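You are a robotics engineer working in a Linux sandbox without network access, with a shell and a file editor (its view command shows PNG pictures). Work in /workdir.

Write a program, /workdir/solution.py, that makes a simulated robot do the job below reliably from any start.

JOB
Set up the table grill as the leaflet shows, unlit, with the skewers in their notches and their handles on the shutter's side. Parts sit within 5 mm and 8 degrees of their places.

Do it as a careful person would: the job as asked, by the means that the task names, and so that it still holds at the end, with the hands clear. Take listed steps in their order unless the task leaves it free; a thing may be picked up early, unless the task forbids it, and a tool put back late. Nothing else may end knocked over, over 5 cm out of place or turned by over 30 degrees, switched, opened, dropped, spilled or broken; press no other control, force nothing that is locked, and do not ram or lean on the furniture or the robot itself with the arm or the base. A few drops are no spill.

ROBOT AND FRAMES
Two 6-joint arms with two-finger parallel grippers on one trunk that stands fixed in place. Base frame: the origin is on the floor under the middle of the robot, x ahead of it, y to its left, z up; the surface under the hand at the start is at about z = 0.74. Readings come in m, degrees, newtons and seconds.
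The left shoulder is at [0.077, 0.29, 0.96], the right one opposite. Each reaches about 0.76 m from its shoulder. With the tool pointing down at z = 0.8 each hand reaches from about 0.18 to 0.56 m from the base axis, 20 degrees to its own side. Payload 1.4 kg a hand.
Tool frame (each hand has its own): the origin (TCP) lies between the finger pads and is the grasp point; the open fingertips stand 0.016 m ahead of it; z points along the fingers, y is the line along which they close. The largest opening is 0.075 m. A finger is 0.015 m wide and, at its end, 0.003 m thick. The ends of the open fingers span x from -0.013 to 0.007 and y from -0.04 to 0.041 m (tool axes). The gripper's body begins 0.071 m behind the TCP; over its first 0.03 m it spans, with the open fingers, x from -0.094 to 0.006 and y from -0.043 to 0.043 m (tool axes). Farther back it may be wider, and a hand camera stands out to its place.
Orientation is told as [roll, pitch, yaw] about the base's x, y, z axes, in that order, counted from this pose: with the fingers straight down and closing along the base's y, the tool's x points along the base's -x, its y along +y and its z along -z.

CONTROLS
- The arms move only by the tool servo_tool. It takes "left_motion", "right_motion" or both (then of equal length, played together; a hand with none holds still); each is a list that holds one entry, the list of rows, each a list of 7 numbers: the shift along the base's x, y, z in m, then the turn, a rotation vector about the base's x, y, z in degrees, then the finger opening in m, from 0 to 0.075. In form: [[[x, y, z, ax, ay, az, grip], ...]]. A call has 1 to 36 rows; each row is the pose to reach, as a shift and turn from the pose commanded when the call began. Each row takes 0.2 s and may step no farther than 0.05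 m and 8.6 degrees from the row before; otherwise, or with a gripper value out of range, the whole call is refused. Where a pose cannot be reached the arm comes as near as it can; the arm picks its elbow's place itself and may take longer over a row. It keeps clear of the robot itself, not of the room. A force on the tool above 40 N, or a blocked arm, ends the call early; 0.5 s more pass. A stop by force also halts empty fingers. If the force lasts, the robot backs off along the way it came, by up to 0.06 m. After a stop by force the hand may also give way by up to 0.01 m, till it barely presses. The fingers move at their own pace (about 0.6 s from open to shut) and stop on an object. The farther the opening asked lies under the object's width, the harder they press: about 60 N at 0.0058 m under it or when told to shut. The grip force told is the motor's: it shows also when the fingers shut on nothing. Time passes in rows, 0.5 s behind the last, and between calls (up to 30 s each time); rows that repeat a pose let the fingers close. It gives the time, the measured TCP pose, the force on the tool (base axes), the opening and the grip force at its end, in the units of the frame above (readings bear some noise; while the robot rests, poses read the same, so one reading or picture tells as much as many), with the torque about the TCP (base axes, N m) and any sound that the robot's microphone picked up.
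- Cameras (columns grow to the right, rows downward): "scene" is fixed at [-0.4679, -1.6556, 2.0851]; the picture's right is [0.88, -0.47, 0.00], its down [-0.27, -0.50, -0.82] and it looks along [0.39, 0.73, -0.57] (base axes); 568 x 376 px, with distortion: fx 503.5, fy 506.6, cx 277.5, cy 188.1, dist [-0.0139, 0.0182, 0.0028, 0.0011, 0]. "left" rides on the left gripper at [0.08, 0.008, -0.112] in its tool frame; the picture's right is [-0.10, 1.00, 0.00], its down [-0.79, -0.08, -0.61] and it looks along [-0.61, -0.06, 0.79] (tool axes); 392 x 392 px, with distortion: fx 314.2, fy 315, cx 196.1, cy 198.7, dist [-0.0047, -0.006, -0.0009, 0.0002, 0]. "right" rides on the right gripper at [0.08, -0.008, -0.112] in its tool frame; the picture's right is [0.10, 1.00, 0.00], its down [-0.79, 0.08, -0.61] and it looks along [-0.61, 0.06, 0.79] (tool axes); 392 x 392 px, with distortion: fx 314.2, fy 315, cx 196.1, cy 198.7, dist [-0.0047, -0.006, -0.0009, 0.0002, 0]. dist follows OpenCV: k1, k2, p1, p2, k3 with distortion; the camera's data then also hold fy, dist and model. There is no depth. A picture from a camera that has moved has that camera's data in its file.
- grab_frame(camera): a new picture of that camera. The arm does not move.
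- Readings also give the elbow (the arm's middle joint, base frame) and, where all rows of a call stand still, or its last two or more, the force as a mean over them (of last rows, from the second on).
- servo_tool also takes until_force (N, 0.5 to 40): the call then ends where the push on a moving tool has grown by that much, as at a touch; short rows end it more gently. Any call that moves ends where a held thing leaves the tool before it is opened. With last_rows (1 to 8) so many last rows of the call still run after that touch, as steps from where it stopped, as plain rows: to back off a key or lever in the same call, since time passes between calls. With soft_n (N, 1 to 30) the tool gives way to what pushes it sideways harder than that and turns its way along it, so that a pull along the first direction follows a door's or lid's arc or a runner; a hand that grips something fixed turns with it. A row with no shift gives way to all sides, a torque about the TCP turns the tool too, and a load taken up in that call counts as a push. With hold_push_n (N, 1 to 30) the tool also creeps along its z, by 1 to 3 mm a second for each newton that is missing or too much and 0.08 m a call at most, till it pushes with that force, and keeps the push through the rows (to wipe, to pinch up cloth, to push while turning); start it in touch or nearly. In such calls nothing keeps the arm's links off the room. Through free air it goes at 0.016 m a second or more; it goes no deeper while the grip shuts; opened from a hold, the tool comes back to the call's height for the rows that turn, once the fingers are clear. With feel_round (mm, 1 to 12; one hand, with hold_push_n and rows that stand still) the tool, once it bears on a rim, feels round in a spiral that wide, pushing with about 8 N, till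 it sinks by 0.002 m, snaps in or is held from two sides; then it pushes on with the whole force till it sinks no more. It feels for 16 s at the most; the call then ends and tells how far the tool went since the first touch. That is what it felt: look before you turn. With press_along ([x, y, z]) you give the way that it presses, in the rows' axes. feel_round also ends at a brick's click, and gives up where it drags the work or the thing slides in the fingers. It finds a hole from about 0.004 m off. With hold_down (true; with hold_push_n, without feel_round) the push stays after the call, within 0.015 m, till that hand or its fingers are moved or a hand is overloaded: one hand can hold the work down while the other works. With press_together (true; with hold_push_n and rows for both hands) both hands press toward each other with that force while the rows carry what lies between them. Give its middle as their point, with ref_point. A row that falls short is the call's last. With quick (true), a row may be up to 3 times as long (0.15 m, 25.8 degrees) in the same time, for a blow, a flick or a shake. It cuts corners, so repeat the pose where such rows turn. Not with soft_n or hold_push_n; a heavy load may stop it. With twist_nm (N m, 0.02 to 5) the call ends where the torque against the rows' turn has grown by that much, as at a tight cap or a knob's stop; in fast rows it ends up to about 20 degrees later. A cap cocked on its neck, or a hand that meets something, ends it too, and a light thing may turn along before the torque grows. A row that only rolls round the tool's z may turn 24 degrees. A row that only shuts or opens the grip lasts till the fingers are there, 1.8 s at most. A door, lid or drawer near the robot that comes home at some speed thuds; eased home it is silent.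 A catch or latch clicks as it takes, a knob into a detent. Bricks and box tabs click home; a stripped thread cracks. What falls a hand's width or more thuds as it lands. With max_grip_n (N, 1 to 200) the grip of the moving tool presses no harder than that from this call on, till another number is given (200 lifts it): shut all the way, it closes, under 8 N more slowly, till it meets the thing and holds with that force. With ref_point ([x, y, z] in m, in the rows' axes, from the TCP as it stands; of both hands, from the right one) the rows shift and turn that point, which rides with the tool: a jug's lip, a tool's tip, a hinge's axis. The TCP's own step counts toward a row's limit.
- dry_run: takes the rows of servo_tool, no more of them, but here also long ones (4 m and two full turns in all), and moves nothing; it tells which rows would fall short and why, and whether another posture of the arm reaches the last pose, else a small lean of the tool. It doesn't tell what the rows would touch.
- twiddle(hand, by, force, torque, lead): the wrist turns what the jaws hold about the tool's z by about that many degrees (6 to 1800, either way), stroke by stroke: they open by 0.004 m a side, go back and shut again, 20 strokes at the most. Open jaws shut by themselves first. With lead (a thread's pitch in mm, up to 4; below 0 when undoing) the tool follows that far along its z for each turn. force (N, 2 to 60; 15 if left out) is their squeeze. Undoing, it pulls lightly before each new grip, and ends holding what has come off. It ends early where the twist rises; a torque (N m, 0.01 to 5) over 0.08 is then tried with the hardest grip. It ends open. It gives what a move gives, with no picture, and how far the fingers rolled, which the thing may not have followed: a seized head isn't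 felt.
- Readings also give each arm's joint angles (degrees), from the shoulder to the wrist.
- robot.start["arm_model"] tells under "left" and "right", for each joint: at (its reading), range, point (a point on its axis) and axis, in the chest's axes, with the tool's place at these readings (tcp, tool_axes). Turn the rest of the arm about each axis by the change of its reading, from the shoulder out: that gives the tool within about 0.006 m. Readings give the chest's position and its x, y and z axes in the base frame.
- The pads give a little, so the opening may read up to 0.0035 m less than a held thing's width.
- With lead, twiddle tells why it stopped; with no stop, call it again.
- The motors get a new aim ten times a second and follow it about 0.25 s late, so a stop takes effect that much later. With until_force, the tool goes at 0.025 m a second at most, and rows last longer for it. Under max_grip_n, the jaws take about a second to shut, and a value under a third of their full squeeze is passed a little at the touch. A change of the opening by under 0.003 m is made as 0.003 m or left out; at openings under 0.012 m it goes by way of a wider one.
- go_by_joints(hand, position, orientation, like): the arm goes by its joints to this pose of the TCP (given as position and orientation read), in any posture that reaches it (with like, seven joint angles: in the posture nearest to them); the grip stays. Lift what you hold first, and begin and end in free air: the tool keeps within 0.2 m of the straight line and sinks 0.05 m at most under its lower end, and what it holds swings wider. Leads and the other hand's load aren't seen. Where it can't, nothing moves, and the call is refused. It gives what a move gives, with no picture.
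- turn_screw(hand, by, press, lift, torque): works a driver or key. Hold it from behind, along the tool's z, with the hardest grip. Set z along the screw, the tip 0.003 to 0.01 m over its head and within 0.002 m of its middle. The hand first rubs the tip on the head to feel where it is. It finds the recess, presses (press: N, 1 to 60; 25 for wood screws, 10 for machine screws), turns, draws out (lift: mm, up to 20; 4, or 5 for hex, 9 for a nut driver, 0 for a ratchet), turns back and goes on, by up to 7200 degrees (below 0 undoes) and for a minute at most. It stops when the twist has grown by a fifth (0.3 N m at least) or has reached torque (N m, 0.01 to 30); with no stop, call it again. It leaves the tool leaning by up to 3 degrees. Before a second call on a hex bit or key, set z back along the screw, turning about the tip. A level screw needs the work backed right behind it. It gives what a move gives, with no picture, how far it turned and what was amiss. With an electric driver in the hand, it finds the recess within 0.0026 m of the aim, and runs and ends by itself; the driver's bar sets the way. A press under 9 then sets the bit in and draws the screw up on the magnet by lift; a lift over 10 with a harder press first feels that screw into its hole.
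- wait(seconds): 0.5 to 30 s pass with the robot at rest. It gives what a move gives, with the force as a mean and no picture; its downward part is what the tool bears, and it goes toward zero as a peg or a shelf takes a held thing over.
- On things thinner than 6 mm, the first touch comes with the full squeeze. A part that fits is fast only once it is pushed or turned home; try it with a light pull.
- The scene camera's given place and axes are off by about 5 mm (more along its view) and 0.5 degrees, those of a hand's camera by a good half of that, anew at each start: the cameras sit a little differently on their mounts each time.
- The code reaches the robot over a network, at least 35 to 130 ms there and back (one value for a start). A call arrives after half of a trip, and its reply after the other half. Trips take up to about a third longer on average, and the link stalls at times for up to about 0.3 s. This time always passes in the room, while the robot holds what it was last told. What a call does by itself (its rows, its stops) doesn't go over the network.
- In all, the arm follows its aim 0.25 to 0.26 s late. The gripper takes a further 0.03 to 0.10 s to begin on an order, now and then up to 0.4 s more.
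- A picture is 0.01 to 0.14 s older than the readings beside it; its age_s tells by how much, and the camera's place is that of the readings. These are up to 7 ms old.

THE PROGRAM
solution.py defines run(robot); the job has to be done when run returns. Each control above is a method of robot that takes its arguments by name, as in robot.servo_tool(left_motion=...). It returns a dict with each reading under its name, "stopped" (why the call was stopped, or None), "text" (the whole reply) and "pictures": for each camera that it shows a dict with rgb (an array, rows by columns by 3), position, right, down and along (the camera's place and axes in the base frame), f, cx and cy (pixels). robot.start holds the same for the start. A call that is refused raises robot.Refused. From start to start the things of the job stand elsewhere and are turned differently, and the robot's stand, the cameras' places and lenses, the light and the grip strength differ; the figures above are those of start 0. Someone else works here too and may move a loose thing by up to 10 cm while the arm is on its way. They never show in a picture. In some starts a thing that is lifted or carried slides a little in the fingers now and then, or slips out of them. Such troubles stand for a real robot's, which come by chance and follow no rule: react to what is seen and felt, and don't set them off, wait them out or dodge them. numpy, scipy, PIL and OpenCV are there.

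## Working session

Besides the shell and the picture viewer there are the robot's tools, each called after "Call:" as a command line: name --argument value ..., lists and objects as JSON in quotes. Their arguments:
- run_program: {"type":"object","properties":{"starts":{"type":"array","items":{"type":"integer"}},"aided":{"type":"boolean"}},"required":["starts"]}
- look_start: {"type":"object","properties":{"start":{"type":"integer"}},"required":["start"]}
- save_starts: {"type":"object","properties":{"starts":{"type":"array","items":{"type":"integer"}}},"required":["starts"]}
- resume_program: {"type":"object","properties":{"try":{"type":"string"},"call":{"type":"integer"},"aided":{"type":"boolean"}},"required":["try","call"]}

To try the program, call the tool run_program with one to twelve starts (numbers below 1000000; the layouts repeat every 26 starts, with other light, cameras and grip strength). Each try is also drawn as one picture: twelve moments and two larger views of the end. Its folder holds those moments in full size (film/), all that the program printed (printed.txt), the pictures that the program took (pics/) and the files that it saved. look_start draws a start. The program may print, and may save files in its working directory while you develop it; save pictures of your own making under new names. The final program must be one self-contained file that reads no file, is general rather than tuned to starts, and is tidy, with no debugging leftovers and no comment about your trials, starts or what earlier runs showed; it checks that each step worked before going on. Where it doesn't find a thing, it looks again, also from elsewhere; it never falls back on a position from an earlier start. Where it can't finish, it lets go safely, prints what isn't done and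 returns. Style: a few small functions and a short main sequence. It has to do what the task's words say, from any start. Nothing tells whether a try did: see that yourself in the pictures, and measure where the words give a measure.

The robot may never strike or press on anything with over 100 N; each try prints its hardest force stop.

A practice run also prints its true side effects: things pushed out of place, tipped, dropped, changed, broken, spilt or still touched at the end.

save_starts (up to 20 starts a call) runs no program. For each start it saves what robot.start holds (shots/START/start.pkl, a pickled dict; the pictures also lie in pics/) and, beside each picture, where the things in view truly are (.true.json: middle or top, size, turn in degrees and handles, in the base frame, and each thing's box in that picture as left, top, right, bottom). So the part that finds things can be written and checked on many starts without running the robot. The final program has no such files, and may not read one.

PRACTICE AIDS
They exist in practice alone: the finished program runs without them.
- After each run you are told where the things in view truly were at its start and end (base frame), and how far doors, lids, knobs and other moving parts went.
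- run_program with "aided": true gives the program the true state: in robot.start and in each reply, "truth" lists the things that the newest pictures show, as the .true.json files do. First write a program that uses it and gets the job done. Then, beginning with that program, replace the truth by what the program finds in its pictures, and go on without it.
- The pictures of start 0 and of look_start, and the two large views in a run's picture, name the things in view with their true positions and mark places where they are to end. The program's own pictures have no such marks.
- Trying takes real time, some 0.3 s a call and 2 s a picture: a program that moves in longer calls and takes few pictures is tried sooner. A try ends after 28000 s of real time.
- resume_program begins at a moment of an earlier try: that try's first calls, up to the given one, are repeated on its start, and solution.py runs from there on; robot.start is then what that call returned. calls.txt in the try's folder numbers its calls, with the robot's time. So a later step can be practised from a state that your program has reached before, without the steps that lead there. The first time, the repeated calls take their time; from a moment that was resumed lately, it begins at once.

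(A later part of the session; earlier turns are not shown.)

```bash
cd /workdir; cat src/e_find.py src/f_bench.py
```

```text
# ---------------------------------------------------------------- finding things

CELL = 3 * MM
WORK_PLACE = (-0.48, 0.42, -0.268, 0.32)  # x from, x to, y from, y to, seen from where the grill is first found
SKEWERS = ('chicken', 'leek')
# What each kind looks like from above: its height, and patches (colour, weight, x from, x to, y from, y to).


def patch(colour, length, width):
    """A rectangle of one colour with none of that colour round it."""
    x, y = length / 2, width / 2
    sides = (-x, x, y + 4, y + 12), (-x, x, -y - 12, -y - 4), (x + 4, x + 12, -y, y), (-x - 12, -x - 4, -y, y)
    return [(colour, 1, -x, x, -y, y)] + [(colour, weight, *side) for weight, side in zip((-.3, -.3, -.2, -.2), sides)]


HANDLE = [(AMBER, 0.2, -98, -72, -4, 4), (AMBER, -0.1, -98, -72, 9, 17), (AMBER, -0.1, -98, -72, -17, -9)]
PATTERNS = {
    'leaflet': (4, [(PALE, 1, -210, 210, 3, 15), (PALE, -0.8, -210, 210, -15, -3), (PALE, -0.2, 216, 250, 3, 15),
                    (PALE, -0.2, -250, -216, 3, 15)]),
    'pan': (6, patch(PALE, 196, 72) + [(DARK, 0.15, -15, 15, -8, 8)]),
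    'platter': (5, patch(PALE, 188, 258)),
    'grate': (4, patch(DARK, 108, 95)),
    'rail': (23, patch(PALE, 258, 8)),
    'charcoal': (12, patch(DARK, 82, 24)),
    'chicken': (13, patch(RED, 72, 26) + HANDLE),
    'leek': (13, patch(GREEN, 70, 28) + HANDLE),
    'holder': (14, patch(AMBER, 70, 32) + [(RED, 0.8, -35, 35, -16, 16)]),
    'shutter': (6, patch(RED, 56, 45)),  # lying flat
}


def from_above(shots, frame, extent, height, screens, images):
    """The shots' images blended on a level plane in the frame, and where any of them shows it."""
    x, y = np.meshgrid(np.arange(*extent[:2], CELL), np.arange(*extent[2:], CELL), indexing='ij')
    points = apply(frame, np.stack([x, y, np.full(x.shape, height)], -1))
    total, weights = 0, 0
    for shot in shots:
        eye = shot.eye
        local = apply(inv(eye), points)
        pixels, distance = project(shot.picture, local), norm(local, axis=-1)
        seen = lookup(shot.free, pixels) & (local[..., Z] > 0)
        for boxes, pose in screens:
            seen[seen] = ~hidden(apply(inv(pose), points[seen]), (inv(pose) @ eye)[:3, 3], boxes)
        weight = seen * ((eye[Z, 3] - points[..., Z]) / distance) ** 8 / distance ** 2
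        total, weights = total + weight * lookup(images(shot), pixels), weights + weight
    return np.float32(total / (weights + 1e-9)), weights > 0


def matches(maps, patches, frame, extent, angles, count):
    """The best places of a pattern in the maps, each as a score and a pose."""
    reach = int(np.hypot(*np.abs([p[2:] for p in patches]).reshape(-1, 2, 2).max((0, 2))) * MM / CELL) + 1
    u, v = np.mgrid[-reach:reach + 1, -reach:reach + 1] * CELL / MM
    scores = np.zeros((len(angles),) + maps.shape[1:], np.float32)
    for score, angle in zip(scores, angles):
        x, y, kernels = u * np.cos(angle) + v * np.sin(angle), v * np.cos(angle) - u * np.sin(angle), {}
        for colour, weight, x0, x1, y0, y1 in patches:
            inside = (np.minimum(np.minimum(x - x0, x1 - x), np.minimum(y - y0, y1 - y)) * MM / CELL + 0.5).clip(0, 1)
            kernels[colour] = kernels.get(colour, 0) + weight * inside / inside.sum()
        for colour, kernel in kernels.items():
            score += cv2.filter2D(maps[colour], -1, np.float32(kernel), borderType=cv2.BORDER_CONSTANT)
    best, which = scores.max(0), scores.argmax(0)
    peaks = np.argwhere(best == maximum_filter(best, 7))
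    return [(best[i, j], frame @ shift(extent[0] + i * CELL, extent[2] + j * CELL) @ turn(Z, angles[which[i, j]]))
            for i, j in peaks[np.argsort(-best[tuple(peaks.T)])[:count]]]


def grill_guesses(shot):
    """Places where bright strips look like the grill's rim."""
    frame, extent = shift(z=TABLE), (0.1, 0.8, -0.45, 0.75)
    light, seen = from_above([shot], frame, extent, 0.1, [], lambda shot: np.log(shot.tones.sum(-1) + 3))
    fine, coarse = (cv2.GaussianBlur(light, (0, 0), s) / (cv2.GaussianBlur(np.float32(seen), (0, 0), s) + 1e-6) for s in (1.3, 5))
    ridges = ((fine - coarse) / 0.06).clip(-1, 1) * seen
    rim = [(0, 0.35, -130, 130, 50, 66), (0, 0.35, -130, 130, -66, -50), (0, 0.15, 114, 130, -38, 38),
           (0, 0.15, -130, -114, -38, 38)]
    return matches(ridges[None], rim, frame, extent, np.arange(-180, 0, 4) * DEG, 4)


def detect(shots, site, wanted, screens, extent=WORK_PLACE):
    """The likeliest poses of the wanted things (a list of kinds) on the table, each with its kind and score."""
    found = []
    for kind in filter(wanted.count, PATTERNS):
        height, patches = PATTERNS[kind]
        maps, seen = from_above(shots, site, extent, height * MM, screens, lambda shot: shot.colours)
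        angles = np.zeros(1) if kind == 'leaflet' else np.arange(0, 360 if kind in SKEWERS else 180, 3) * DEG
        if kind == 'leaflet':
            maps[..., :int((0.14 - WORK_PLACE[2]) / CELL)] = 0  # it stands behind the grill
        for score, pose in matches(maps, patches, site, extent, angles, 30):
            points = apply(pose, SHAPES[kind].skin * (0.8, 0.5, 1))
            taken = [(k, p) for k, p, _ in found if k != 'platter' or kind not in SKEWERS]
            if score > 0.3 and [k for k, *_ in found].count(kind) < wanted.count(kind) and not any(
                    covers(*other, points) > 0.15 for other in taken):
                found.append((kind, pose, score))
    return found


def covers(kind, pose, points):
    """The share of the points that lie over a thing; a leaflet's picture reaches far behind it."""
    bounds = SHAPES[kind].bounds[:2] + (((-0.05, 0.05), (0, 0.4)) if kind == 'leaflet' else 0)
    local = apply(inv(pose), points)[:, :2]
    return np.mean(((local > bounds[:, 0]) & (local < bounds[:, 1])).all(1))


# ---------------------------------------------------------------- the robot at its work place

PARKED = np.array([0, -25, 95, 84, 0, 0]) * DEG
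KIT = ['leaflet', 'platter', 'holder', 'pan'] + 2 * ['grate', 'rail', 'leek'] + 3 * ['chicken'] + 4 * ['charcoal']
# How closely each kind comes to rest at its place.
RESTING = {
    'shutter': six((0.9, 0.8, 0.3), (1.5, 0.3, 0.8)),
    'pan': six((1.5, 1.5, 0.3), (0.3, 0.3, 0.7)),
    'grate': six((1.5, 1, 0.3), (0.3, 0.3, 1)),
    'charcoal': six((3, 3, 0.4), (4, 0.7, 3)),
    'rail': six((2, 0.5, 0.3), (2, 0.2, 0.3)),
    'chicken': six((2, 1, 0.5), (5, 0.4, 0.7)),
}
RESTING['leek'] = RESTING['chicken']


def lying(pose):
    """The doubt, in its own axes, about a thing that rests on something level and whose pose is known roughly."""
    up = pose[Z, :3] ** 2
    return six(5 - 4.7 * up, 0.3 + 4.7 * up)


LYING = lying(np.eye(4))


class Bench:
    """Both arms and all the things that they have found."""

    def __init__(self, robot):
        self.arms = [Arm(robot, side) for side in ('left', 'right')]
        self.grill, self.site, self.things, self.failed_grips, self.dropped = None, None, [], [], set()
        for arm in self.arms:
            arm.find_fingertips(arm.lens)

    def obstacles(self, arm, without=None):
        fixed = [(SHAPES['trunk'], np.eye(4)), (SHAPES['shoulders'], np.eye(4))]
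        fixed += [(SHAPES['hand'], other.pose_for(BELIEF.values, PARKED)) for other in self.arms if other is not arm]
        if not self.grill:
            return fixed + [(SHAPES['unknown'], np.eye(4))]
        site = self.grill.pose if self.site is None else self.site
        fixed += [(SHAPES['grill'], self.grill.pose), (SHAPES['beyond'], site)] + [(SHAPES['unsurveyed'], site)] * (not self.things)
        return fixed + [(thing.shape, thing.pose) for thing in self.things if thing not in (without, arm.held)]

    def screens(self):
        """What hides the table from the cameras."""
        return [(SHAPES['trunk'].boxes, shift(0.012)), (self.grill.shape.bounds[None], self.grill.pose)]

    def nearest_arm(self, thing):
        return min(self.arms, key=lambda arm: norm(thing.middle - arm.foot.base[:3, 3]))

    def go(self, arm, joints):
        """Takes an arm to these joint angles, once the other one is out of the way."""
        for other in self.arms:
            if other is not arm and norm(other.joints - PARKED) > 0.1:
                other.play(route(other, PARKED, self.obstacles(other)))
        arm.play(route(arm, joints, self.obstacles(arm)), 0.7 if arm.held else 1.0)

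    def best_look(self, arm, tools, worth):
        """A shot from that one of the tool's poses which is worth most; None if none is worth anything."""
        joints = arm.joints_for(tools[arm.slack(tools) > 3 * DEG][:350])
        joints = joints[arm_room(arm, joints, self.obstacles(arm)) > 0.022]
        if len(joints):
            ranks = worth(arm.pose_for(BELIEF.values, joints)) * np.exp(-0.06 * norm(joints - arm.joints, axis=1))
            if ranks.max() > 0:
                self.go(arm, joints[ranks.argmax()])
                return arm.look()

    def look_at(self, arm, thing, distances=(0.15, 0.33), near=None, unlike=()):
        """A telling shot of a thing: from close to the tool's pose near, if given, and from other sides than unlike."""
        if near is None:
            tools = viewpoints(thing.middle + RNG.normal(size=(50, 3)) * (0.02, 0.02, 0), *distances)
        else:
            moves = RNG.uniform((-1, -1, 0, -1, -1, -1), 1, (350, 6)) * six((90, 90, 100), 20) * RNG.uniform(size=(350, 1))
            tools = shift(*near[:3, 3]) @ twist(moves) @ shift(*-near[:3, 3]) @ near
        screens = [(SHAPES['trunk'].boxes, np.eye(4))] + [(other.shape.cores, other.pose) for other in [self.grill]
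                                                          if other is not thing]

        def worth(tools):
            away = 0 if near is None else norm(untwist(inv(near) @ tools) / six(200, 60), axis=1)
            eyes = (tools @ inv(arm.pose) @ arm.camera.pose)[:, :3, 3]
            apart = np.prod([np.minimum(norm(eyes - shot.eye[:3, 3], axis=1), 0.13) for shot in unlike], 0)
            return precision(arm, tools, thing, screens) * np.exp(-away) * apart
        shot = self.best_look(arm, tools, worth)
        if not shot:
            raise Trouble('no way to look at the %s' % thing.kind)
        return shot

    def sight(self, shot, thing, pose=None):
        return shot.sight(thing, [self.grill] + self.things, pose)

    def locate(self, shot, thing, least=0.5, leeways=()):
        return shot.locate(thing, [self.grill] + self.things, least, leeways) >= least

    def check_grill(self, shot):
        """Refines the grill's place and the arm's calibration; tells whether the shot agrees with them."""
        count = len(self.sight(shot, self.grill).points)
        return count < 60 or self.locate(shot, self.grill, 0.6, [LYING] * (count > 200)) or count < 200

    def find_grill(self):
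        """Makes sure of the grill's place; searches for it if it is not there."""
        arm = max(self.arms, key=lambda arm: norm(arm.joints - PARKED))
        if self.grill and any(self.locate(self.look_at(arm, self.grill, (0.25, 0.45)), self.grill, 0.68, [LYING]) for _ in range(2)):
            return
        known, self.grill = self.grill, None
        grill = known or Thing('grill', np.eye(4), LYING)
        for attempt in range(12):
            arm = self.arms[attempt % 3 == 1]
            spot = np.array([(0.5, 0.1, 0.82), (0.5, -0.05, 0.82), (0.42, 0.35, 0.82)][attempt % 3])
            area = spot + RNG.normal(size=(60, 3)) * (0.06, 0.1, 0)
            shot = self.best_look(arm, viewpoints(spot + RNG.normal(size=(50, 3)) * 0.03, 0.27, 0.42), lambda tools: np.sqrt(
                in_sight(arm, tools, area, [])).mean(1) * (abs(tools[:, Y, 3]) < 0.34))
            if shot and self.recognise_grill(shot, grill):
                self.site = grill.pose if self.site is None else self.site
                return
        self.grill = known
        raise Trouble('the grill was not found')

    def recognise_grill(self, shot, grill):
        """Whether the shot shows the grill and closer looks bear it out."""
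        spread = np.diag(six((20, 20, 12), (3, 3, 5)) ** 2)
        guesses = [(*fit([shot.sight(grill, pose=pose)], spread), pose) for _, pose in grill_guesses(shot)]
        move, _, share, pose = max(guesses, key=lambda guess: guess[2])
        pose, before = pose @ twist(move), (grill.base, BELIEF.values.copy(), BELIEF.spread.copy())
        grill.put(shift(*pose[:2, 3], TABLE) @ turn(Z, np.arctan2(pose[Y, X], pose[X, X])), six((50, 50, 0.1), (0.1, 0.1, 20)))
        if share >= 0.7 and len(shot.sight(grill).points) > 600 and shot.locate(grill, least=0.7, start=pose) >= 0.7:
            self.grill = grill
            if all(self.locate(self.look_at(shot.arm, grill, (0.22, 0.4)), grill, 0.68) for _ in range(2)):
                return True
        self.grill, (grill.base, BELIEF.values, BELIEF.spread) = None, before
        return False

    def calibrate(self, arm):
        """The last of two shots of the grill that agree; while they do not, the arm's errors are learnt afresh."""
        for _ in range(4):
            before = BELIEF.values.copy(), BELIEF.spread.copy()
            if all(self.locate(shot := self.look_at(arm, self.grill, (0.22, 0.45)), self.grill, 0.68) for _ in range(2)):
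                return shot
            BELIEF.values, BELIEF.spread = before
            BELIEF.fade(arm.offsets, OFFSETS)
        raise Trouble('the %s camera does not see the grill where it is' % arm.side)

    def survey(self, wanted):
        """Looks over the whole work place until the wanted kinds of things are found there."""
        x, y = combinations(np.arange(-0.46, 0.41, 0.025), np.arange(-0.26, 0.29, 0.025))
        spots, shots = apply(self.site, np.c_[x, y, np.full(len(x), 0.01)])[(y < 0.21) | (x < -0.25)], []
        spots = spots[box_distance(apply(inv(self.grill.pose), spots), self.grill.shape.bounds[None])[:, 0] > 0.015]
        for enough in (0.55, 0.75, 0.9):
            seen = np.zeros(len(spots))
            for arm in sorted(self.arms, key=lambda arm: -norm(arm.joints - PARKED)):
                self.sweep(arm, spots, seen, enough, shots)
            found = detect(shots, self.site, wanted, self.screens())
            if len(found) == len(wanted):
                break
        return found, shots

    def sweep(self, arm, spots, seen, enough, shots):
        """Takes shots until the arm's side of the spots has been seen well enough."""
        mine = norm(spots - arm.foot.base[:3, 3], axis=1) < norm(spots - arm.foot.base[:3, 3] * (1, -1, 1), axis=1) + 0.04

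        def gain(tools):
            return (in_sight(arm, tools, spots[mine], self.screens()).clip(0, enough) - seen[mine]).clip(0).sum(1) - 1.5
        if not any(shot.arm is arm for shot in shots) and mine.sum() > 20:
            shots.append(self.calibrate(arm))
        for _ in range(10):
            open_spots = spots[mine & (seen < enough)]
            shot = len(open_spots) and self.best_look(arm, viewpoints(open_spots, 0.24, 0.44), gain)
            if not shot:
                return
            self.check_grill(shot)
            np.maximum(seen, in_sight(arm, arm.pose[None], spots, self.screens())[0], out=seen)
            shots.append(shot)

    def find_things(self):
        """Finds all that lies on the table, afresh. The shutter stands in its holder, unless it was dropped and lies flat."""
        kept = [thing for thing in self.things if thing.carrier is self.grill or thing.kind == 'leaflet']
        wanted = Counter(KIT + ['shutter'] * ('shutter' in self.dropped)) - Counter(thing.kind for thing in kept)
        found, shots = self.survey(list(wanted.elements()))
        self.things = list(kept)
        for kind, pose, _ in found:
            if kind in (*SKEWERS, 'shutter') and any(covers(*other[:2], pose[None, :3, 3]) for other in found if other[0] == 'platter'):
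                pose = shift(z=4 * MM) @ pose
            if kind == 'shutter':  # the edge that faces the robot is taken for its top
                pose = pose @ turn(Z, np.pi * (pose[X, Y] < 0)) @ shift(0, 22.5 * MM, 3 * MM) @ turn(X, 90 * DEG)
            self.things.append(Thing(kind, pose @ turn(X, -30 * DEG * (kind == 'leaflet')), lying(pose)))
        for thing in self.things[len(kept):]:
            if thing.kind != 'leaflet':
                self.locate(max(shots, key=lambda shot: len(shot.sight(thing, [self.grill]).points) / norm(
                    shot.eye[:3, 3] - thing.middle) ** 0.5), thing, 0.55)
        if not any(thing.kind == 'shutter' for thing in self.things):
            self.things += [Thing('shutter', shift(z=4 * MM), RESTING['shutter'], thing) for thing in self.things
                            if thing.kind == 'holder']
```

```bash
cd /workdir; cat src/g_grip.py src/h_hand.py
```

```text
# ---------------------------------------------------------------- choosing a grip

PAD = np.array([0.5, 0, 11]) * MM  # the spot on the fingers that is set on the part
# For each kind its grips: places along the part, height, roll and turn of the jaws, width between them, and a cost.
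# The dearest are those for a part that has fallen over or is far away, and for a rail that serves as a rake.
GRIPS = {
    'shutter': [((0,), 41, 0, 0, 6, 0), ((0,), 36, 0, 90, 56, 4)],
    'pan': [((0,), 15, 0, 0, 5.4, 0), ((0,), 15, 0, 90, 36, 0.5)],
    'grate': [((0,), 16, 0, 0, 7.2, 0), ((0,), 16, 0, 90, 31, 0.5)],
    'charcoal': [((0,), 11, 0, 0, 25, 0), ((-24, 24), 11, 0, 0, 24, 0.6), ((-34, 34), 11, 0, 0, 22, 4)],
    'rail': [((0,), 16, 0, 0, 9, 0.3), ((-22, 22), 18, 0, 0, 9, 0), ((-66, 66), 12, 0, 0, 9, 6), ((-110, 110), 12, 0, 0, 9, 9)],
    'chicken': [((0,), 11.5, 0, 0, 28, 0), ((-23, 25), 11.5, 0, 0, 28, 0.7), ((0,), 10.5, -90, 0, 22, 3),
                ((-92, -78), 10.5, 0, 0, 9, 6)],
}
GRIPS['leek'] = GRIPS['chicken']
ROUND = ('charcoal', *SKEWERS)  # leaning jaws right other parts as they shut; these stay as they lie
NEVER = 50  # the cost of what is not to be tried
BACK = 0.06  # how far before the grip the hand stops to look


Grips = namedtuple('Grips', 'spots holds widths costs awkward')


@lru_cache(maxsize=None)
def grips(kind):
    """Each grip's spot on the part, the tool's pose at that spot, the part's width there, and the grip's costs:
    at any rate, and for setting the part into the grill."""
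    rows = [(x, z, roll, yaw + flip, lean, tilt, width, cost + (tilt / 40) ** 2 * (1 + (tilt < 0)) + (lean / 18) ** 2,
             (kind in SKEWERS) * (30 * (width < 25) + (max(abs(tilt) - 25, 0) / 10) ** 2 + (lean / 15) ** 2))
            for xs, z, roll, yaw, width, cost in GRIPS[kind] for x in xs for flip in (0, 180)
            for lean in (range(-40, 41, 10) if kind in ROUND else [0]) for tilt in range(-40, 56, 5)]
    x, z, roll, yaw, lean, tilt, *rest = (np.array(rows) * (MM, MM, DEG, DEG, DEG, DEG, MM, 1, 1)).T
    return Grips(shift(x, 0, z) @ turn(X, roll) @ turn(Z, yaw), turn(X, lean) @ turn(Y, -tilt) @ DOWN @ shift(*-PAD), *rest)


@lru_cache(maxsize=None)
def releases(kind, in_grill):
    """Poses in which a part may be let go, seen from its place, and their costs."""
    if kind == 'shutter':
        lean, depth = np.array([(6, 14), (9, 12), (12, 9), (15, 7), (18, 5)]).T
        poses = shift(0, 4.7 * MM, (28.4 - depth) * MM) @ turn(X, lean * DEG) @ shift(y=-3 * MM)
        return poses, (lean / 12) ** 2
    if kind == 'rail' and in_grill:
        lean, depth = combinations(np.arange(-12, 25, 4), (7, 10))
        depth = np.minimum(depth, 70 / (abs(lean) + 1)) * MM
        poses = shift(z=13.4 * MM - depth / 2) @ turn(X, lean * DEG) @ shift(z=-depth / 2)
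        return poses, (lean / 8) ** 2 + 0.7 * (depth < 8 * MM)
    most, ease = (32, 16) if kind in SKEWERS else (12, 9 if kind == 'charcoal' else 5)
    lean, drop = combinations(np.linspace(-most, most, 7 + 4 * (kind in SKEWERS)), np.array((1, 4, 8, 13, 20)) - 2 * (kind == 'charcoal'))
    shape = SHAPES[kind]
    poses = shift(y=-shape.middle[Z] * lean * DEG * (kind == 'charcoal')) @ shape.rolled(lean * DEG)  # it rolls back as it settles
    sunk = 0 if kind in SKEWERS and in_grill else -shape.lowest(poses)
    return shift(z=drop * MM + sunk) @ poses, (lean / ease) ** 2 + (drop / 6) ** 2


class Stop:
    """The ways to have the hand at one end of a carry; in the table of their costs, rows are grips and columns variants.

    For rows and columns, ways gives the tool's poses, where it comes from, its openings and further costs.
    Reach and clearance are checked only for the ways that come into question.
    """

    def __init__(self, arm, part, pose, costs, ways, obstacles, wanted):
        self.arm, self.part, self.pose, self.ways, self.obstacles, self.wanted = arm, part, pose, ways, obstacles, wanted
        self.costs, self.checked, self.least = np.float32(costs), np.zeros(costs.shape, bool), costs.min(1)

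    def best(self, grip):
        """The tool's pose, where it comes from and its opening, in the grip's cheapest variant."""
        return [values[0] for values in self.ways([grip], [self.costs[grip].argmin()])[:3]]

    def check(self, totals):
        """Whether the best way has been checked, given each grip's cost for the whole carry; if not, more ways are."""
        if self.checked[totals.argmin(), self.costs[totals.argmin()].argmin()]:
            return True
        ranks = np.where(self.checked, np.inf, self.costs + np.float32(totals - self.least)[:, None]).ravel()
        count = min(48 + self.checked.sum() // 3, 1500, np.sum(~self.checked))
        batch = np.unravel_index(np.argpartition(ranks, count - 1)[:count], self.costs.shape)
        tools, approaches, openings, costs = self.ways(*batch)
        slack, room = self.arm.slack(tools) / DEG, np.full(count, self.wanted)
        for share in np.linspace(0, 1, 8) ** 2:
            good = np.flatnonzero((slack > 0) & (room > self.wanted - 5 * MM))
            poses = shift(*share * approaches[good].T) @ tools[good]
            room[good] = np.minimum(room[good], hand_room(poses, openings[good], self.obstacles) - (self.arm.slack(poses) < 0))
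        lack = (self.wanted - room) / (5 * MM)
        self.costs[batch] += np.where((slack > 0) & (lack < 1), costs + (1 - slack / 8).clip(0) ** 2 + 4 * lack ** 2, NEVER)
        self.checked[batch], self.least = True, self.costs.min(1)
        return False


def pick_stop(bench, arm, part, pose):
    """Ways to take a part that lies at the pose, with jaws that may come askew or leaning."""
    spots, holds, widths, costs, _ = grips(part.kind)
    leans, skews = ([0], range(-50, 51, 10)) if part.kind in ROUND else (range(-24, 25, 8), range(-20, 21, 10))
    cramped = part.kind == 'charcoal' and part.carrier is not None  # in the grill, a narrow or shallow grip may be the only one
    lean, skew, spare, short = combinations(leans, *[(skews, (8, 16), [0]), ((-10, 0, 10), (5, 8), (0, 4, 7))][cramped])
    slants, failed = turn(Z, skew * DEG) @ turn(X, lean * DEG), inv(np.reshape(bench.failed_grips, (-1, 1, 4, 4)))
    floor = part.shape.lowest(pose) + min(4 * MM, abs(pose[Z, :3]) @ part.shape.size / 5)  # how low the tips may go

    def ways(rows, columns):
        tools = pose @ spots[rows] @ slants[columns] @ holds[rows] @ shift(z=-short[columns] * MM)
        openings = (widths[rows] / np.cos(skew * DEG)[columns] + (spare + 0.4 * abs(skew))[columns] * MM).clip(0, OPEN)
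        downward = np.stack(np.broadcast_arrays(5.5 * MM, openings / 2 + 2.5 * MM, TIP), -1) * abs(tools[:, Z, :3])
        rise = (floor - tools[:, Z, 3] + downward.sum(-1)).clip(0, np.minimum(widths[rows] / 5, 5 * MM + widths[rows] / 50))
        tools = shift(z=rise) @ tools
        alike = sum(np.exp(-norm(untwist(back @ tools) / six(25, 20), axis=-1) ** 2) for back in failed)
        return tools, -BACK * tools[:, :3, Z], openings, (rise / (4 * MM)) ** 2 + 2 * alike
    costs = costs[:, None] + (lean / 12) ** 2 + (skew / 12) ** 2 + 0.3 * (spare < 16) + (spare < 8) + (short / 4) ** 2
    return Stop(arm, part, pose, costs, ways, bench.obstacles(arm, part) + [(Shape(part.shape.cores / MM), pose)], (5.5 - cramped) * MM)


def load_stop(bench, arm, part, place, poses, approaches, spares, costs):
    """Ways to bring a part to one of the poses: as it is held, or else in each of its grips."""
    if part is arm.held:
        holds, widths, extra = (inv(part.pose) @ arm.pose)[None], np.array([arm.width + 1.5 * MM]), np.zeros(1)
    else:
        spots, holds, widths, _, extra = grips(part.kind)
        holds, extra = spots @ holds, extra * (place[Z, 3] > TABLE + 0.01)

    def ways(rows, columns):
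        return poses[columns] @ holds[rows], approaches[columns], widths[rows] + spares[columns], 0
    return Stop(arm, part, place, extra[:, None] + costs, ways, bench.obstacles(arm, part), 4 * MM)


def place_stop(bench, arm, part, place):
    """Ways to let a part go at a place."""
    poses, costs = releases(part.kind, place[Z, 3] > TABLE + 0.01)
    if part.kind not in SKEWERS:
        poses, costs = np.vstack([poses, poses @ turn(Z, np.pi)]), np.r_[costs, costs]
    poses, spares = place @ np.vstack([poses, poses]), np.repeat((4, 10), len(poses)) * MM
    slant = {'shutter': 1, 'charcoal': 0.5}.get(part.kind, 0)
    rises = (slant * poses[:, :3, Z] + (0, 0, 1 - slant)) * np.maximum(TABLE + 0.115 - poses[:, Z, 3], 0.03)[:, None]
    return load_stop(bench, arm, part, place, poses, rises, spares, np.r_[costs + (2 if part.kind in SKEWERS else 0.4), costs])


def cheapest(plans, limit=NEVER):
    """The cheapest plan's cost, its first carry and the grip for that. A plan is a list of carries, a carry of stops."""
    while True:
        totals = [[sum(stop.least for stop in carry) for carry in plan] for plan in plans]
        costs = [sum(map(np.min, total)) + 4 * (len(total) - 1) for total in totals]
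        best = np.argmin(costs)
        if costs[best] >= NEVER == limit:
            raise Trouble('no way to handle the %s' % plans[0][0][0].part.kind)
        if costs[best] >= limit:
            return np.inf, None, None
        if all([stop.check(total) for carry, total in zip(plans[best], totals[best]) for stop in carry]):
            return costs[best], plans[best][0], totals[best][0].argmin()


# ---------------------------------------------------------------- taking and placing

# The leaflet's steps: each part's kind and its place, seen from the grill.
STEPS = ([('shutter', shift(0, -70.2 * MM, 16.6 * MM)), ('pan', shift(0, 0, 20.5 * MM))]
         + [('grate', shift(x * MM, 0, 46 * MM)) for x in (-57.5, 57.5)]
         + [('charcoal', shift(x * MM, y * MM, 51.3 * MM)) for y in (23.5, -23.5) for x in (-56, 56)]
         + [('rail', shift(0, y * MM, 86.6 * MM)) for y in (43, -43)]
         + [(kind, shift(x * MM, 0.7 * MM, 95.6 * MM) @ turn(Z, 90 * DEG)) for kind, x in zip(3 * SKEWERS, range(-88, 89, 44))])
# How a part is fed into its guides, one corner first: the height of their mouth and how deep the corner dips; then,
# along x and y, the part's slant, how far it first keeps off the low side, and how far it is then pressed towards it.
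GUIDES = {
    'shutter': (45, 4, (8, 0), (3, 0), (3.5, 0)),
    'pan': (46, 6, (3, 8), (4, 4), (6, 6)),
    'grate': (100, 6, (0, 7), (0, 4), (0, 5)),
    'rail': (100, 3.5, (0, 14), (0, 3.5), (0, 6.5)),
}
ASTRAY = six(4, 4), six(10, 10)  # how far a part may lie from where it was put
SQUEEZE = {'chicken': 10, 'leek': 10, 'charcoal': 30}  # newtons; the other parts bear the full grip


def free_spots(bench, part, count):
    """Places in easy reach where a part may be set down for a new grip: on the table or, the pan, across the grill."""
    x, y, yaw = RNG.uniform((*WORK_PLACE[::2], -np.pi), (*WORK_PLACE[1::2], np.pi), (4000, 3)).T
    spots = bench.site @ shift(x, y) @ turn(Z, yaw)
    reach = np.min([norm(spots[:, :2, 3] - arm.foot.base[:2, 3], axis=1) for arm in bench.arms], 0)
    spots = spots[(reach < 0.54) & (spots[:, X, 3] > 0.26)]
    room = elbow_room(part.shape, spots, bench.obstacles(bench.arms[0], part))
    room *= apply(inv(bench.site) @ spots, part.shape.foot)[..., Y].min(1) > WORK_PLACE[2] + 0.03
    order = np.argsort(-room.clip(0, 0.022), kind='stable')
    rim = bench.grill.pose @ shift(np.array((-0.06, 0, 0.06)), 0, 0.1) @ turn(Z, 90 * DEG)
    return np.vstack([rim[:3 * (part.kind == 'pan')], spots[order[room[order] > 0.01]]])[:count]


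def plan_carry(bench, parts, place):
    """The first carry of the best way to get one of the parts to the place, and the grip for it."""
    ends = {arm: place_stop(bench, arm, parts[0], place) for arm in bench.arms}
    picks = [pick_stop(bench, arm, part, part.pose) for part in parts for arm in bench.arms]
    plans = [[(pick, ends[pick.arm])] for pick in picks]
    if cheapest(plans, 7)[0] > 7 and parts[0].kind != 'shutter':
        _, (easiest,), _ = cheapest([[(pick,)] for pick in picks])
        for spot in free_spots(bench, easiest.part, 12):
            firsts = [(pick, place_stop(bench, pick.arm, pick.part, spot)) for pick in picks if pick.part is easiest.part]
            seconds = [(pick_stop(bench, arm, easiest.part, spot), ends[arm]) for arm in bench.arms]
            plans += itertools.product(firsts, seconds)
    return cheapest(plans)[1:]


def lifted(tool, pose):
    """The tool's pose once it has lifted a part at this pose clear of the table or of the grill."""
    return shift(z=0.04 if pose[Z, 3] < TABLE + 0.01 else max(TABLE + 0.115 - pose[Z, 3], 0.04)) @ tool


def find_again(bench, shot, part, doubt=1 / 8):
    """Finds a part near where it was, unless the shot cannot show it. The shutter is told best by its holder."""
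    was, thing = part.middle, part.carrier or part
    if len(bench.sight(shot, part).points) < 20:
        found = bench.check_grill(shot)
    elif thing is bench.grill:
        found = bench.check_grill(shot) and bench.locate(shot, part)
    else:
        BELIEF.widen(thing.slots, doubt * lying(thing.pose))
        found = bench.locate(shot, thing, 0.6, [3 * lying(thing.pose)]) and (thing is part or bench.locate(shot, part))
    if not found or norm(part.middle - was) > 0.02:
        raise Trouble('the %s is not where it was' % part.kind)


def reach_for(bench, pick, grip):
    """Brings the open hand before a part and looks closely; tells whether there is still room for the grip."""
    arm, part, doubt = pick.arm, pick.part, 1 / 2
    tool, _, opening = pick.best(grip)
    way = inv(pick.pose) @ tool @ shift(z=-np.array([0, 0.01, 0.025, BACK]))
    planned = hand_room(part.pose @ way, opening, bench.obstacles(arm)).min()
    if in_sight(arm, part.pose @ way[-1:], part.middle[None], [(bench.grill.shape.cores, bench.grill.pose)]) < 1.1:
        find_again(bench, bench.look_at(arm, part), part, doubt)
        doubt = 1 / 8
    arm.set_grip(opening)
    bench.go(arm, arm.joints_for(part.pose @ way[-1]))
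    shot = arm.look()
    find_again(bench, shot, part, doubt)
    for other in bench.things:
        if other is not part and other.carrier is None and other.kind != 'leaflet' and hand_room(
                tool[None], opening, [(other.shape, other.pose)])[0] < 0.015 and len(bench.sight(shot, other).points) > 50:
            bench.locate(shot, other, 0.7, [lying(other.pose)])
    room = hand_room(part.pose @ way, opening, bench.obstacles(arm)).min()
    return room > min(planned - 0.5 * MM, 3.5 * MM) and arm.slack(part.pose @ way).min() > -DEG


def take(bench, pick, grip):
    """Grips the part before the hand and lifts it, unless its width shows that it has rolled on its side."""
    arm, part, grasp = pick.arm, pick.part, inv(pick.pose) @ pick.best(grip)[0]
    spot, hold, width, *_ = (table[grip] for table in grips(part.kind))
    bench.failed_grips.append(part.pose @ grasp)
    for back in (0.025, 0.008):
        if arm.move(part.pose @ grasp @ shift(z=-back)) > 8 * MM:
            raise Trouble('something is in the way to the %s' % part.kind)
        if back > 0.01:
            find_again(bench, arm.look(), part)
    if arm.move(part.pose @ grasp) > 5 * MM:
        raise Trouble('the fingers did not get round the %s' % part.kind)
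    pose, up = turn(Y, untwist(inv(arm.pose) @ part.pose @ grasp)[3 + Y]) @ inv(hold), lifted(arm.pose, part.pose)
    pose[:3, 3] = (inv(arm.pose) @ part.pose @ spot)[:3, 3] * (1, 0, 1)
    opening = arm.grip
    arm.set_grip(0, max_grip_n=SQUEEZE.get(part.kind, 200))
    if part.kind in SKEWERS and not part.carrier and 16 * MM < arm.width < 22 * MM < 0.85 * width:
        arm.set_grip(opening)
        arm.move(arm.pose @ shift(z=-BACK))
        pose = shift(z=3.5 * MM) @ part.pose @ part.shape.rolled(90 * DEG)
        part.put(pose, lying(pose))
        return False
    if not 0.9 * width - 4 * MM < arm.width < width + 6 * MM:
        raise Trouble('the %s was not gripped well' % part.kind)
    arm.held, part.origin = part, part.pose
    part.put(pose @ inv(spot), six(0.3, 0.5) if part.kind in GUIDES else six(0.6, 1.5), arm)
    BELIEF.widen(part.slots, sliding(part, 1.5, 1.2))
    arm.move(up)
    bench.failed_grips.pop()
    return True


def pick_up(bench, plan):
    """Takes a part as planned, and plans again if a close look calls for it; returns the carry's stops and its grip."""
    for _ in range(4):
        (pick, end), grip = plan()
        if reach_for(bench, pick, grip) and take(bench, pick, grip):
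            return pick, end, grip
    raise Trouble('no room to grip the %s' % pick.part.kind)


def sliding(part, millimetres, degrees):
    """The doubt about a held part that may slide and swivel between the pads; a round one may also roll and slew.

    Its distance from the camera gets little of it: the camera can hardly tell that.
    """
    across, depth = part.base[Y, :3] ** 2, (SIGHT_LINE @ part.base[:3, :3]) ** 2
    return six((1.1 - across - depth) * millimetres, np.maximum(across, 0.5 * (part.kind in ROUND)) * degrees)


def look_with_load(bench, shot):
    """Finds how the held part lies between the pads, and where the grill is."""
    part = shot.arm.held
    bench.locate(shot, part, 0.5, [sliding(part, 3.5, 4), sliding(part, 7, 12)])
    if not bench.check_grill(shot):
        raise Trouble('the grill is not where it was')


def entry(part, release, sides, share):
    """The poses that feed a part into its guides, low towards the sides and with a share of its full slant."""
    mouth, dip, slant, off, press = (np.array(measure) * MM for measure in GUIDES[part.kind])
    up = np.r_[np.where(slant, share * sides * np.tan(slant / MM * DEG), release[:2, Z]), 1]
    slanted = release @ twist(np.r_[0, 0, 0, np.cross((0, 0, 1), up @ release[:3, :3])])
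    slanted = shift(-0.1 * release[X, 3], 0, mouth - dip - apply(slanted, part.shape.foot)[:, Z].min()) @ slanted
    level = shift(-0.1 * release[X, 3], 0, max(mouth - dip - 2 * MM - apply(release, part.shape.foot)[:, Z].max(), 0)) @ release
    off, press = np.multiply((-off, press), min(share, 1) * sides)
    return np.array([shift(*off, dip + 5 * MM) @ slanted, shift(*off) @ slanted, shift(*press) @ slanted, shift(*press) @ level])


def way_in(bench, arm, release):
    """The poses of the held part, seen from the grill, from just over its place to within its guides, if it has any."""
    part = arm.held
    if part.kind not in GUIDES or norm(release[:2, 3]) > 0.08 or release[Z, 3] > (GUIDES[part.kind][0] + 20) * MM:
        return [shift(z=5 * MM) @ release]

    def cost(choice):
        tools = bench.grill.pose @ entry(part, release, *choice) @ inv(part.pose) @ arm.pose
        room, slack = hand_room(tools, arm.width, bench.obstacles(arm)).min(), arm.slack(tools).min()
        return max(4 - room / MM, 0) ** 2 + 2 * max(2 - slack / DEG, 0) ** 2 + 12 * abs(choice[1] - 1) + RNG.uniform()
    choices = itertools.product(np.array([(1, 1), (1, -1), (-1, 1), (-1, -1)]), (1, 0.6, 0.2, 1.4, 1.8))
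    choice = min(choices, key=cost)
    log('  entry', choice)
    return entry(part, release, *choice)


def lower(bench, arm, release, rise):
    """Takes the held part down to a pose seen from the grill; tells whether it got there."""
    def aim(pose):
        return bench.grill.pose @ pose @ inv(arm.held.pose) @ arm.pose

    def miss(pose):
        return apply(inv(bench.grill.pose) @ arm.held.pose, arm.held.shape.foot) - apply(pose, arm.held.shape.foot)
    (first, *inside), way = way_in(bench, arm, release), rise @ bench.grill.pose[:3, :3] / rise[Z]
    bench.go(arm, arm.joints_for(aim(shift(*way * max(release[Z, 3] + rise[Z] - first[Z, 3], 0.025)) @ first)))
    arm.move(aim(shift(*way * 0.018) @ first))
    look_with_load(bench, arm.look())
    for height in (7 * MM, 0):
        if arm.move(aim(shift(*way * height) @ first)) > 8 * MM:
            return False
    if inside:
        arm.move(*map(aim, inside), pace=0.08, touch=True)
        log('  inside', miss(inside[-1]).mean(0) * 1000, 'top %.1f' % (miss(inside[-1])[:, Z].max() * 1000))
        if miss(inside[-1])[:, Z].mean() > 6 * MM:
            return False
    for pose in shift(z=np.arange(0, (inside or [first])[-1][Z, 3] - release[Z, 3] + 1e-6, 0.018)[::-1]) @ release:
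        arm.move(aim(pose), pace=0.25, touch=True)
        if miss(pose)[:, Z].mean() > 6 * MM:
            return False
    BELIEF.widen(arm.held.slots, sliding(arm.held, 0.3, 2 * (arm.held.kind in SKEWERS)))
    look_with_load(bench, arm.look())
    log('  bottom', arm.held.kind, miss(release).mean(0) * 1000, 'top %.1f' % (miss(release)[:, Z].max() * 1000))
    for _ in range(3):
        off = miss(release).mean(0) * (1, arm.held.kind not in GUIDES, 0)
        if arm.held.kind in ('rail', *ROUND) and 1.2 * MM < norm(off) < 6 * MM > miss(release)[:, Z].max():
            arm.aim = None
            arm.move(shift(*bench.grill.pose[:3, :3] @ -off) @ arm.pose)
            log('  nudged', miss(release).mean(0) * 1000)
    return miss(release)[:, Z].max() < 6 * MM and norm(miss(release).mean(0)[:2]) < (5 if inside else 2.5) * MM


def put(bench, arm, places, limit=NEVER):
    """Brings the held part to the handiest of the places and lets it go."""
    part, places = arm.held, inv(bench.grill.pose) @ places

    def plan():
        cost, (stop,), _ = cheapest([[(place_stop(bench, arm, part, place),)] for place in bench.grill.pose @ places])
        if cost > limit:
            raise Trouble('the %s lies awkwardly in the hand' % part.kind)
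        return inv(bench.grill.pose) @ stop.pose, *stop.best(0)
    for _ in range(4):
        place, tool, rise, opening = plan()
        on_table = place[Z, 3] < 5 * MM
        look_with_load(bench, arm.look() if on_table else bench.look_at(arm, bench.grill, near=shift(*rise) @ tool))
        place, tool, rise, opening = plan()
        release = inv(bench.grill.pose) @ tool @ inv(arm.pose) @ part.pose
        log('  release', s6(inv(place) @ release), 'opening %.0f' % (opening * 1000))
        if lower(bench, arm, release, rise):
            return let_go(bench, arm, place @ turn(Z, np.pi * (release[X, :2] @ place[X, :2] < 0)), opening, rise)
        arm.move(shift(*rise * min((TABLE + 0.125 - part.pose[Z, 3]) / rise[Z], 1)) @ arm.pose)
    raise Trouble('the %s does not go into its place' % part.kind)


def let_go(bench, arm, place, opening, rise):
    part, arm.held = arm.held, None
    part.inspected = False
    if place[Z, 3] > 5 * MM:
        part.put(place, RESTING[part.kind], bench.grill)
    else:
        part.put(bench.grill.pose @ place, LYING)
    arm.set_grip(opening)
    arm.move(shift(*rise) @ arm.pose)
    arm.set_grip(OPEN if hand_room(arm.pose[None], OPEN, bench.obstacles(arm))[0] > 5 * MM else opening)
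    if seated(part):
        inspect(bench, arm, part)


def inspect(bench, arm, part):
    """Finds where a part has come to rest in the grill, from more sides if that does not seem to be its place."""
    place, shots, sights = part.base, [], []
    rolls = part.shape.rolled(np.array((-45, 45, 90)) * DEG) if part.kind in SKEWERS else ()
    for _ in range(4):
        shots.append(bench.look_at(arm, part, unlike=shots))
        if bench.check_grill(shots[-1]):
            sights.append(bench.sight(shots[-1], part, bench.grill.pose @ place))
            move, left, share, _ = fit_with_leeway(sights, np.diag(RESTING[part.kind] ** 2), ASTRAY, rolls)
            log('  inspect', part.kind, '%.2f' % share, s6(twist(move)))
            part.put(place @ twist(move), np.sqrt(np.diag(left)) + six(0.5, 0.3), bench.grill)
            if len(sights) > (part.kind in ROUND) and seated(part) and share > 0.85 - 0.1 * len(sights) or (
                    len(sights) >= 3 and share > 0.55):
                part.inspected = True
                return
    bench.things.remove(part)
    raise Trouble('the %s is not where it was put' % part.kind)


def unslotted(shot, level):
    """How free each pixel is of edges that run across the grill, as those of the grates' slots do."""
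    way = unit(np.diff(project(shot.picture, apply(inv(shot.eye) @ level, np.outer((0, 0.01), (1, 0, 0)))), axis=0)[0])
    slope = sum(share * cv2.Sobel(shot.tones.mean(-1), cv2.CV_32F, *order, ksize=5) for share, order in zip(way, ((1, 0), (0, 1))))
    return np.float32(1 - cv2.dilate(abs(slope), np.ones((5, 5))) / 36).clip(-1, 1)[None]


def search_grill(bench, kind, place):
    """Looks in the grill, at the height of its place, for a part that is missing from the table."""
    arm, level, shots = bench.nearest_arm(bench.grill), bench.grill.pose @ shift(z=place[Z, 3]), []
    screens = [(thing.shape.cores, thing.pose) for thing in [bench.grill, *bench.things] if bench.grill in (thing, thing.carrier)]
    for x in (-0.07, 0, 0.07):
        spots = apply(level, RNG.uniform((x - 0.04, -0.04, 0.012), (x + 0.04, 0.04, 0.012), (60, 3)))
        shot = bench.best_look(arm, viewpoints(spots, 0.16, 0.3), lambda tools: in_sight(arm, tools, spots, screens).mean(1))
        if not (shot and bench.check_grill(shot)):
            raise Trouble('no clear view into the grill')
        shots.append(shot)
    if kind == 'charcoal':  # it is as dark as the grates, but hides their slots
        extent = (-0.111, 0.112, -0.039, 0.04)
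        maps = from_above(shots, level, extent, 12 * MM, screens, lambda shot: unslotted(shot, level))[0]
        maps *= abs(np.arange(*extent[2:], CELL)) > 0.01
        found = [pose for score, pose in matches(maps, patch(0, 82, 22)[:1], level, extent, np.arange(0, 180, 5) * DEG, 1) if score > 0.27]
    else:
        found = [pose for _, pose, _ in detect(shots, level, [kind], screens, (-0.13, 0.13, -0.07, 0.07))]
    log('SEARCH', kind, *map(s6, inv(bench.grill.pose) @ np.reshape(found, (-1, 4, 4))))
    for pose in found:
        bench.things.append(Thing(kind, inv(bench.grill.pose) @ pose, LYING, bench.grill))
        inspect(bench, arm, bench.things[-1])


def seated(part, places=STEPS):
    """Whether a part sits at one of the places that are meant for its kind."""
    if getattr(part.carrier, 'kind', None) != 'grill':
        return False
    poses = inv([place for kind, place in places if kind == part.kind]) @ inv(part.carrier.pose) @ part.pose
    along = poses[:, X, X] if part.kind in SKEWERS else abs(poses[:, X, X])
    askew, tilt = (4, 5) if part.kind in GUIDES else (6, 30 if part.kind == 'charcoal' else 20)
    off = norm(apply(poses, part.shape.middle[None])[:, 0] - part.shape.middle, axis=1)
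    return np.any((off < min(3.4 + 0.4 * part.corrections, 5) * MM) & (along > np.cos(askew * DEG)) & (poses[:, Z, Z] > np.cos(tilt * DEG)))
```

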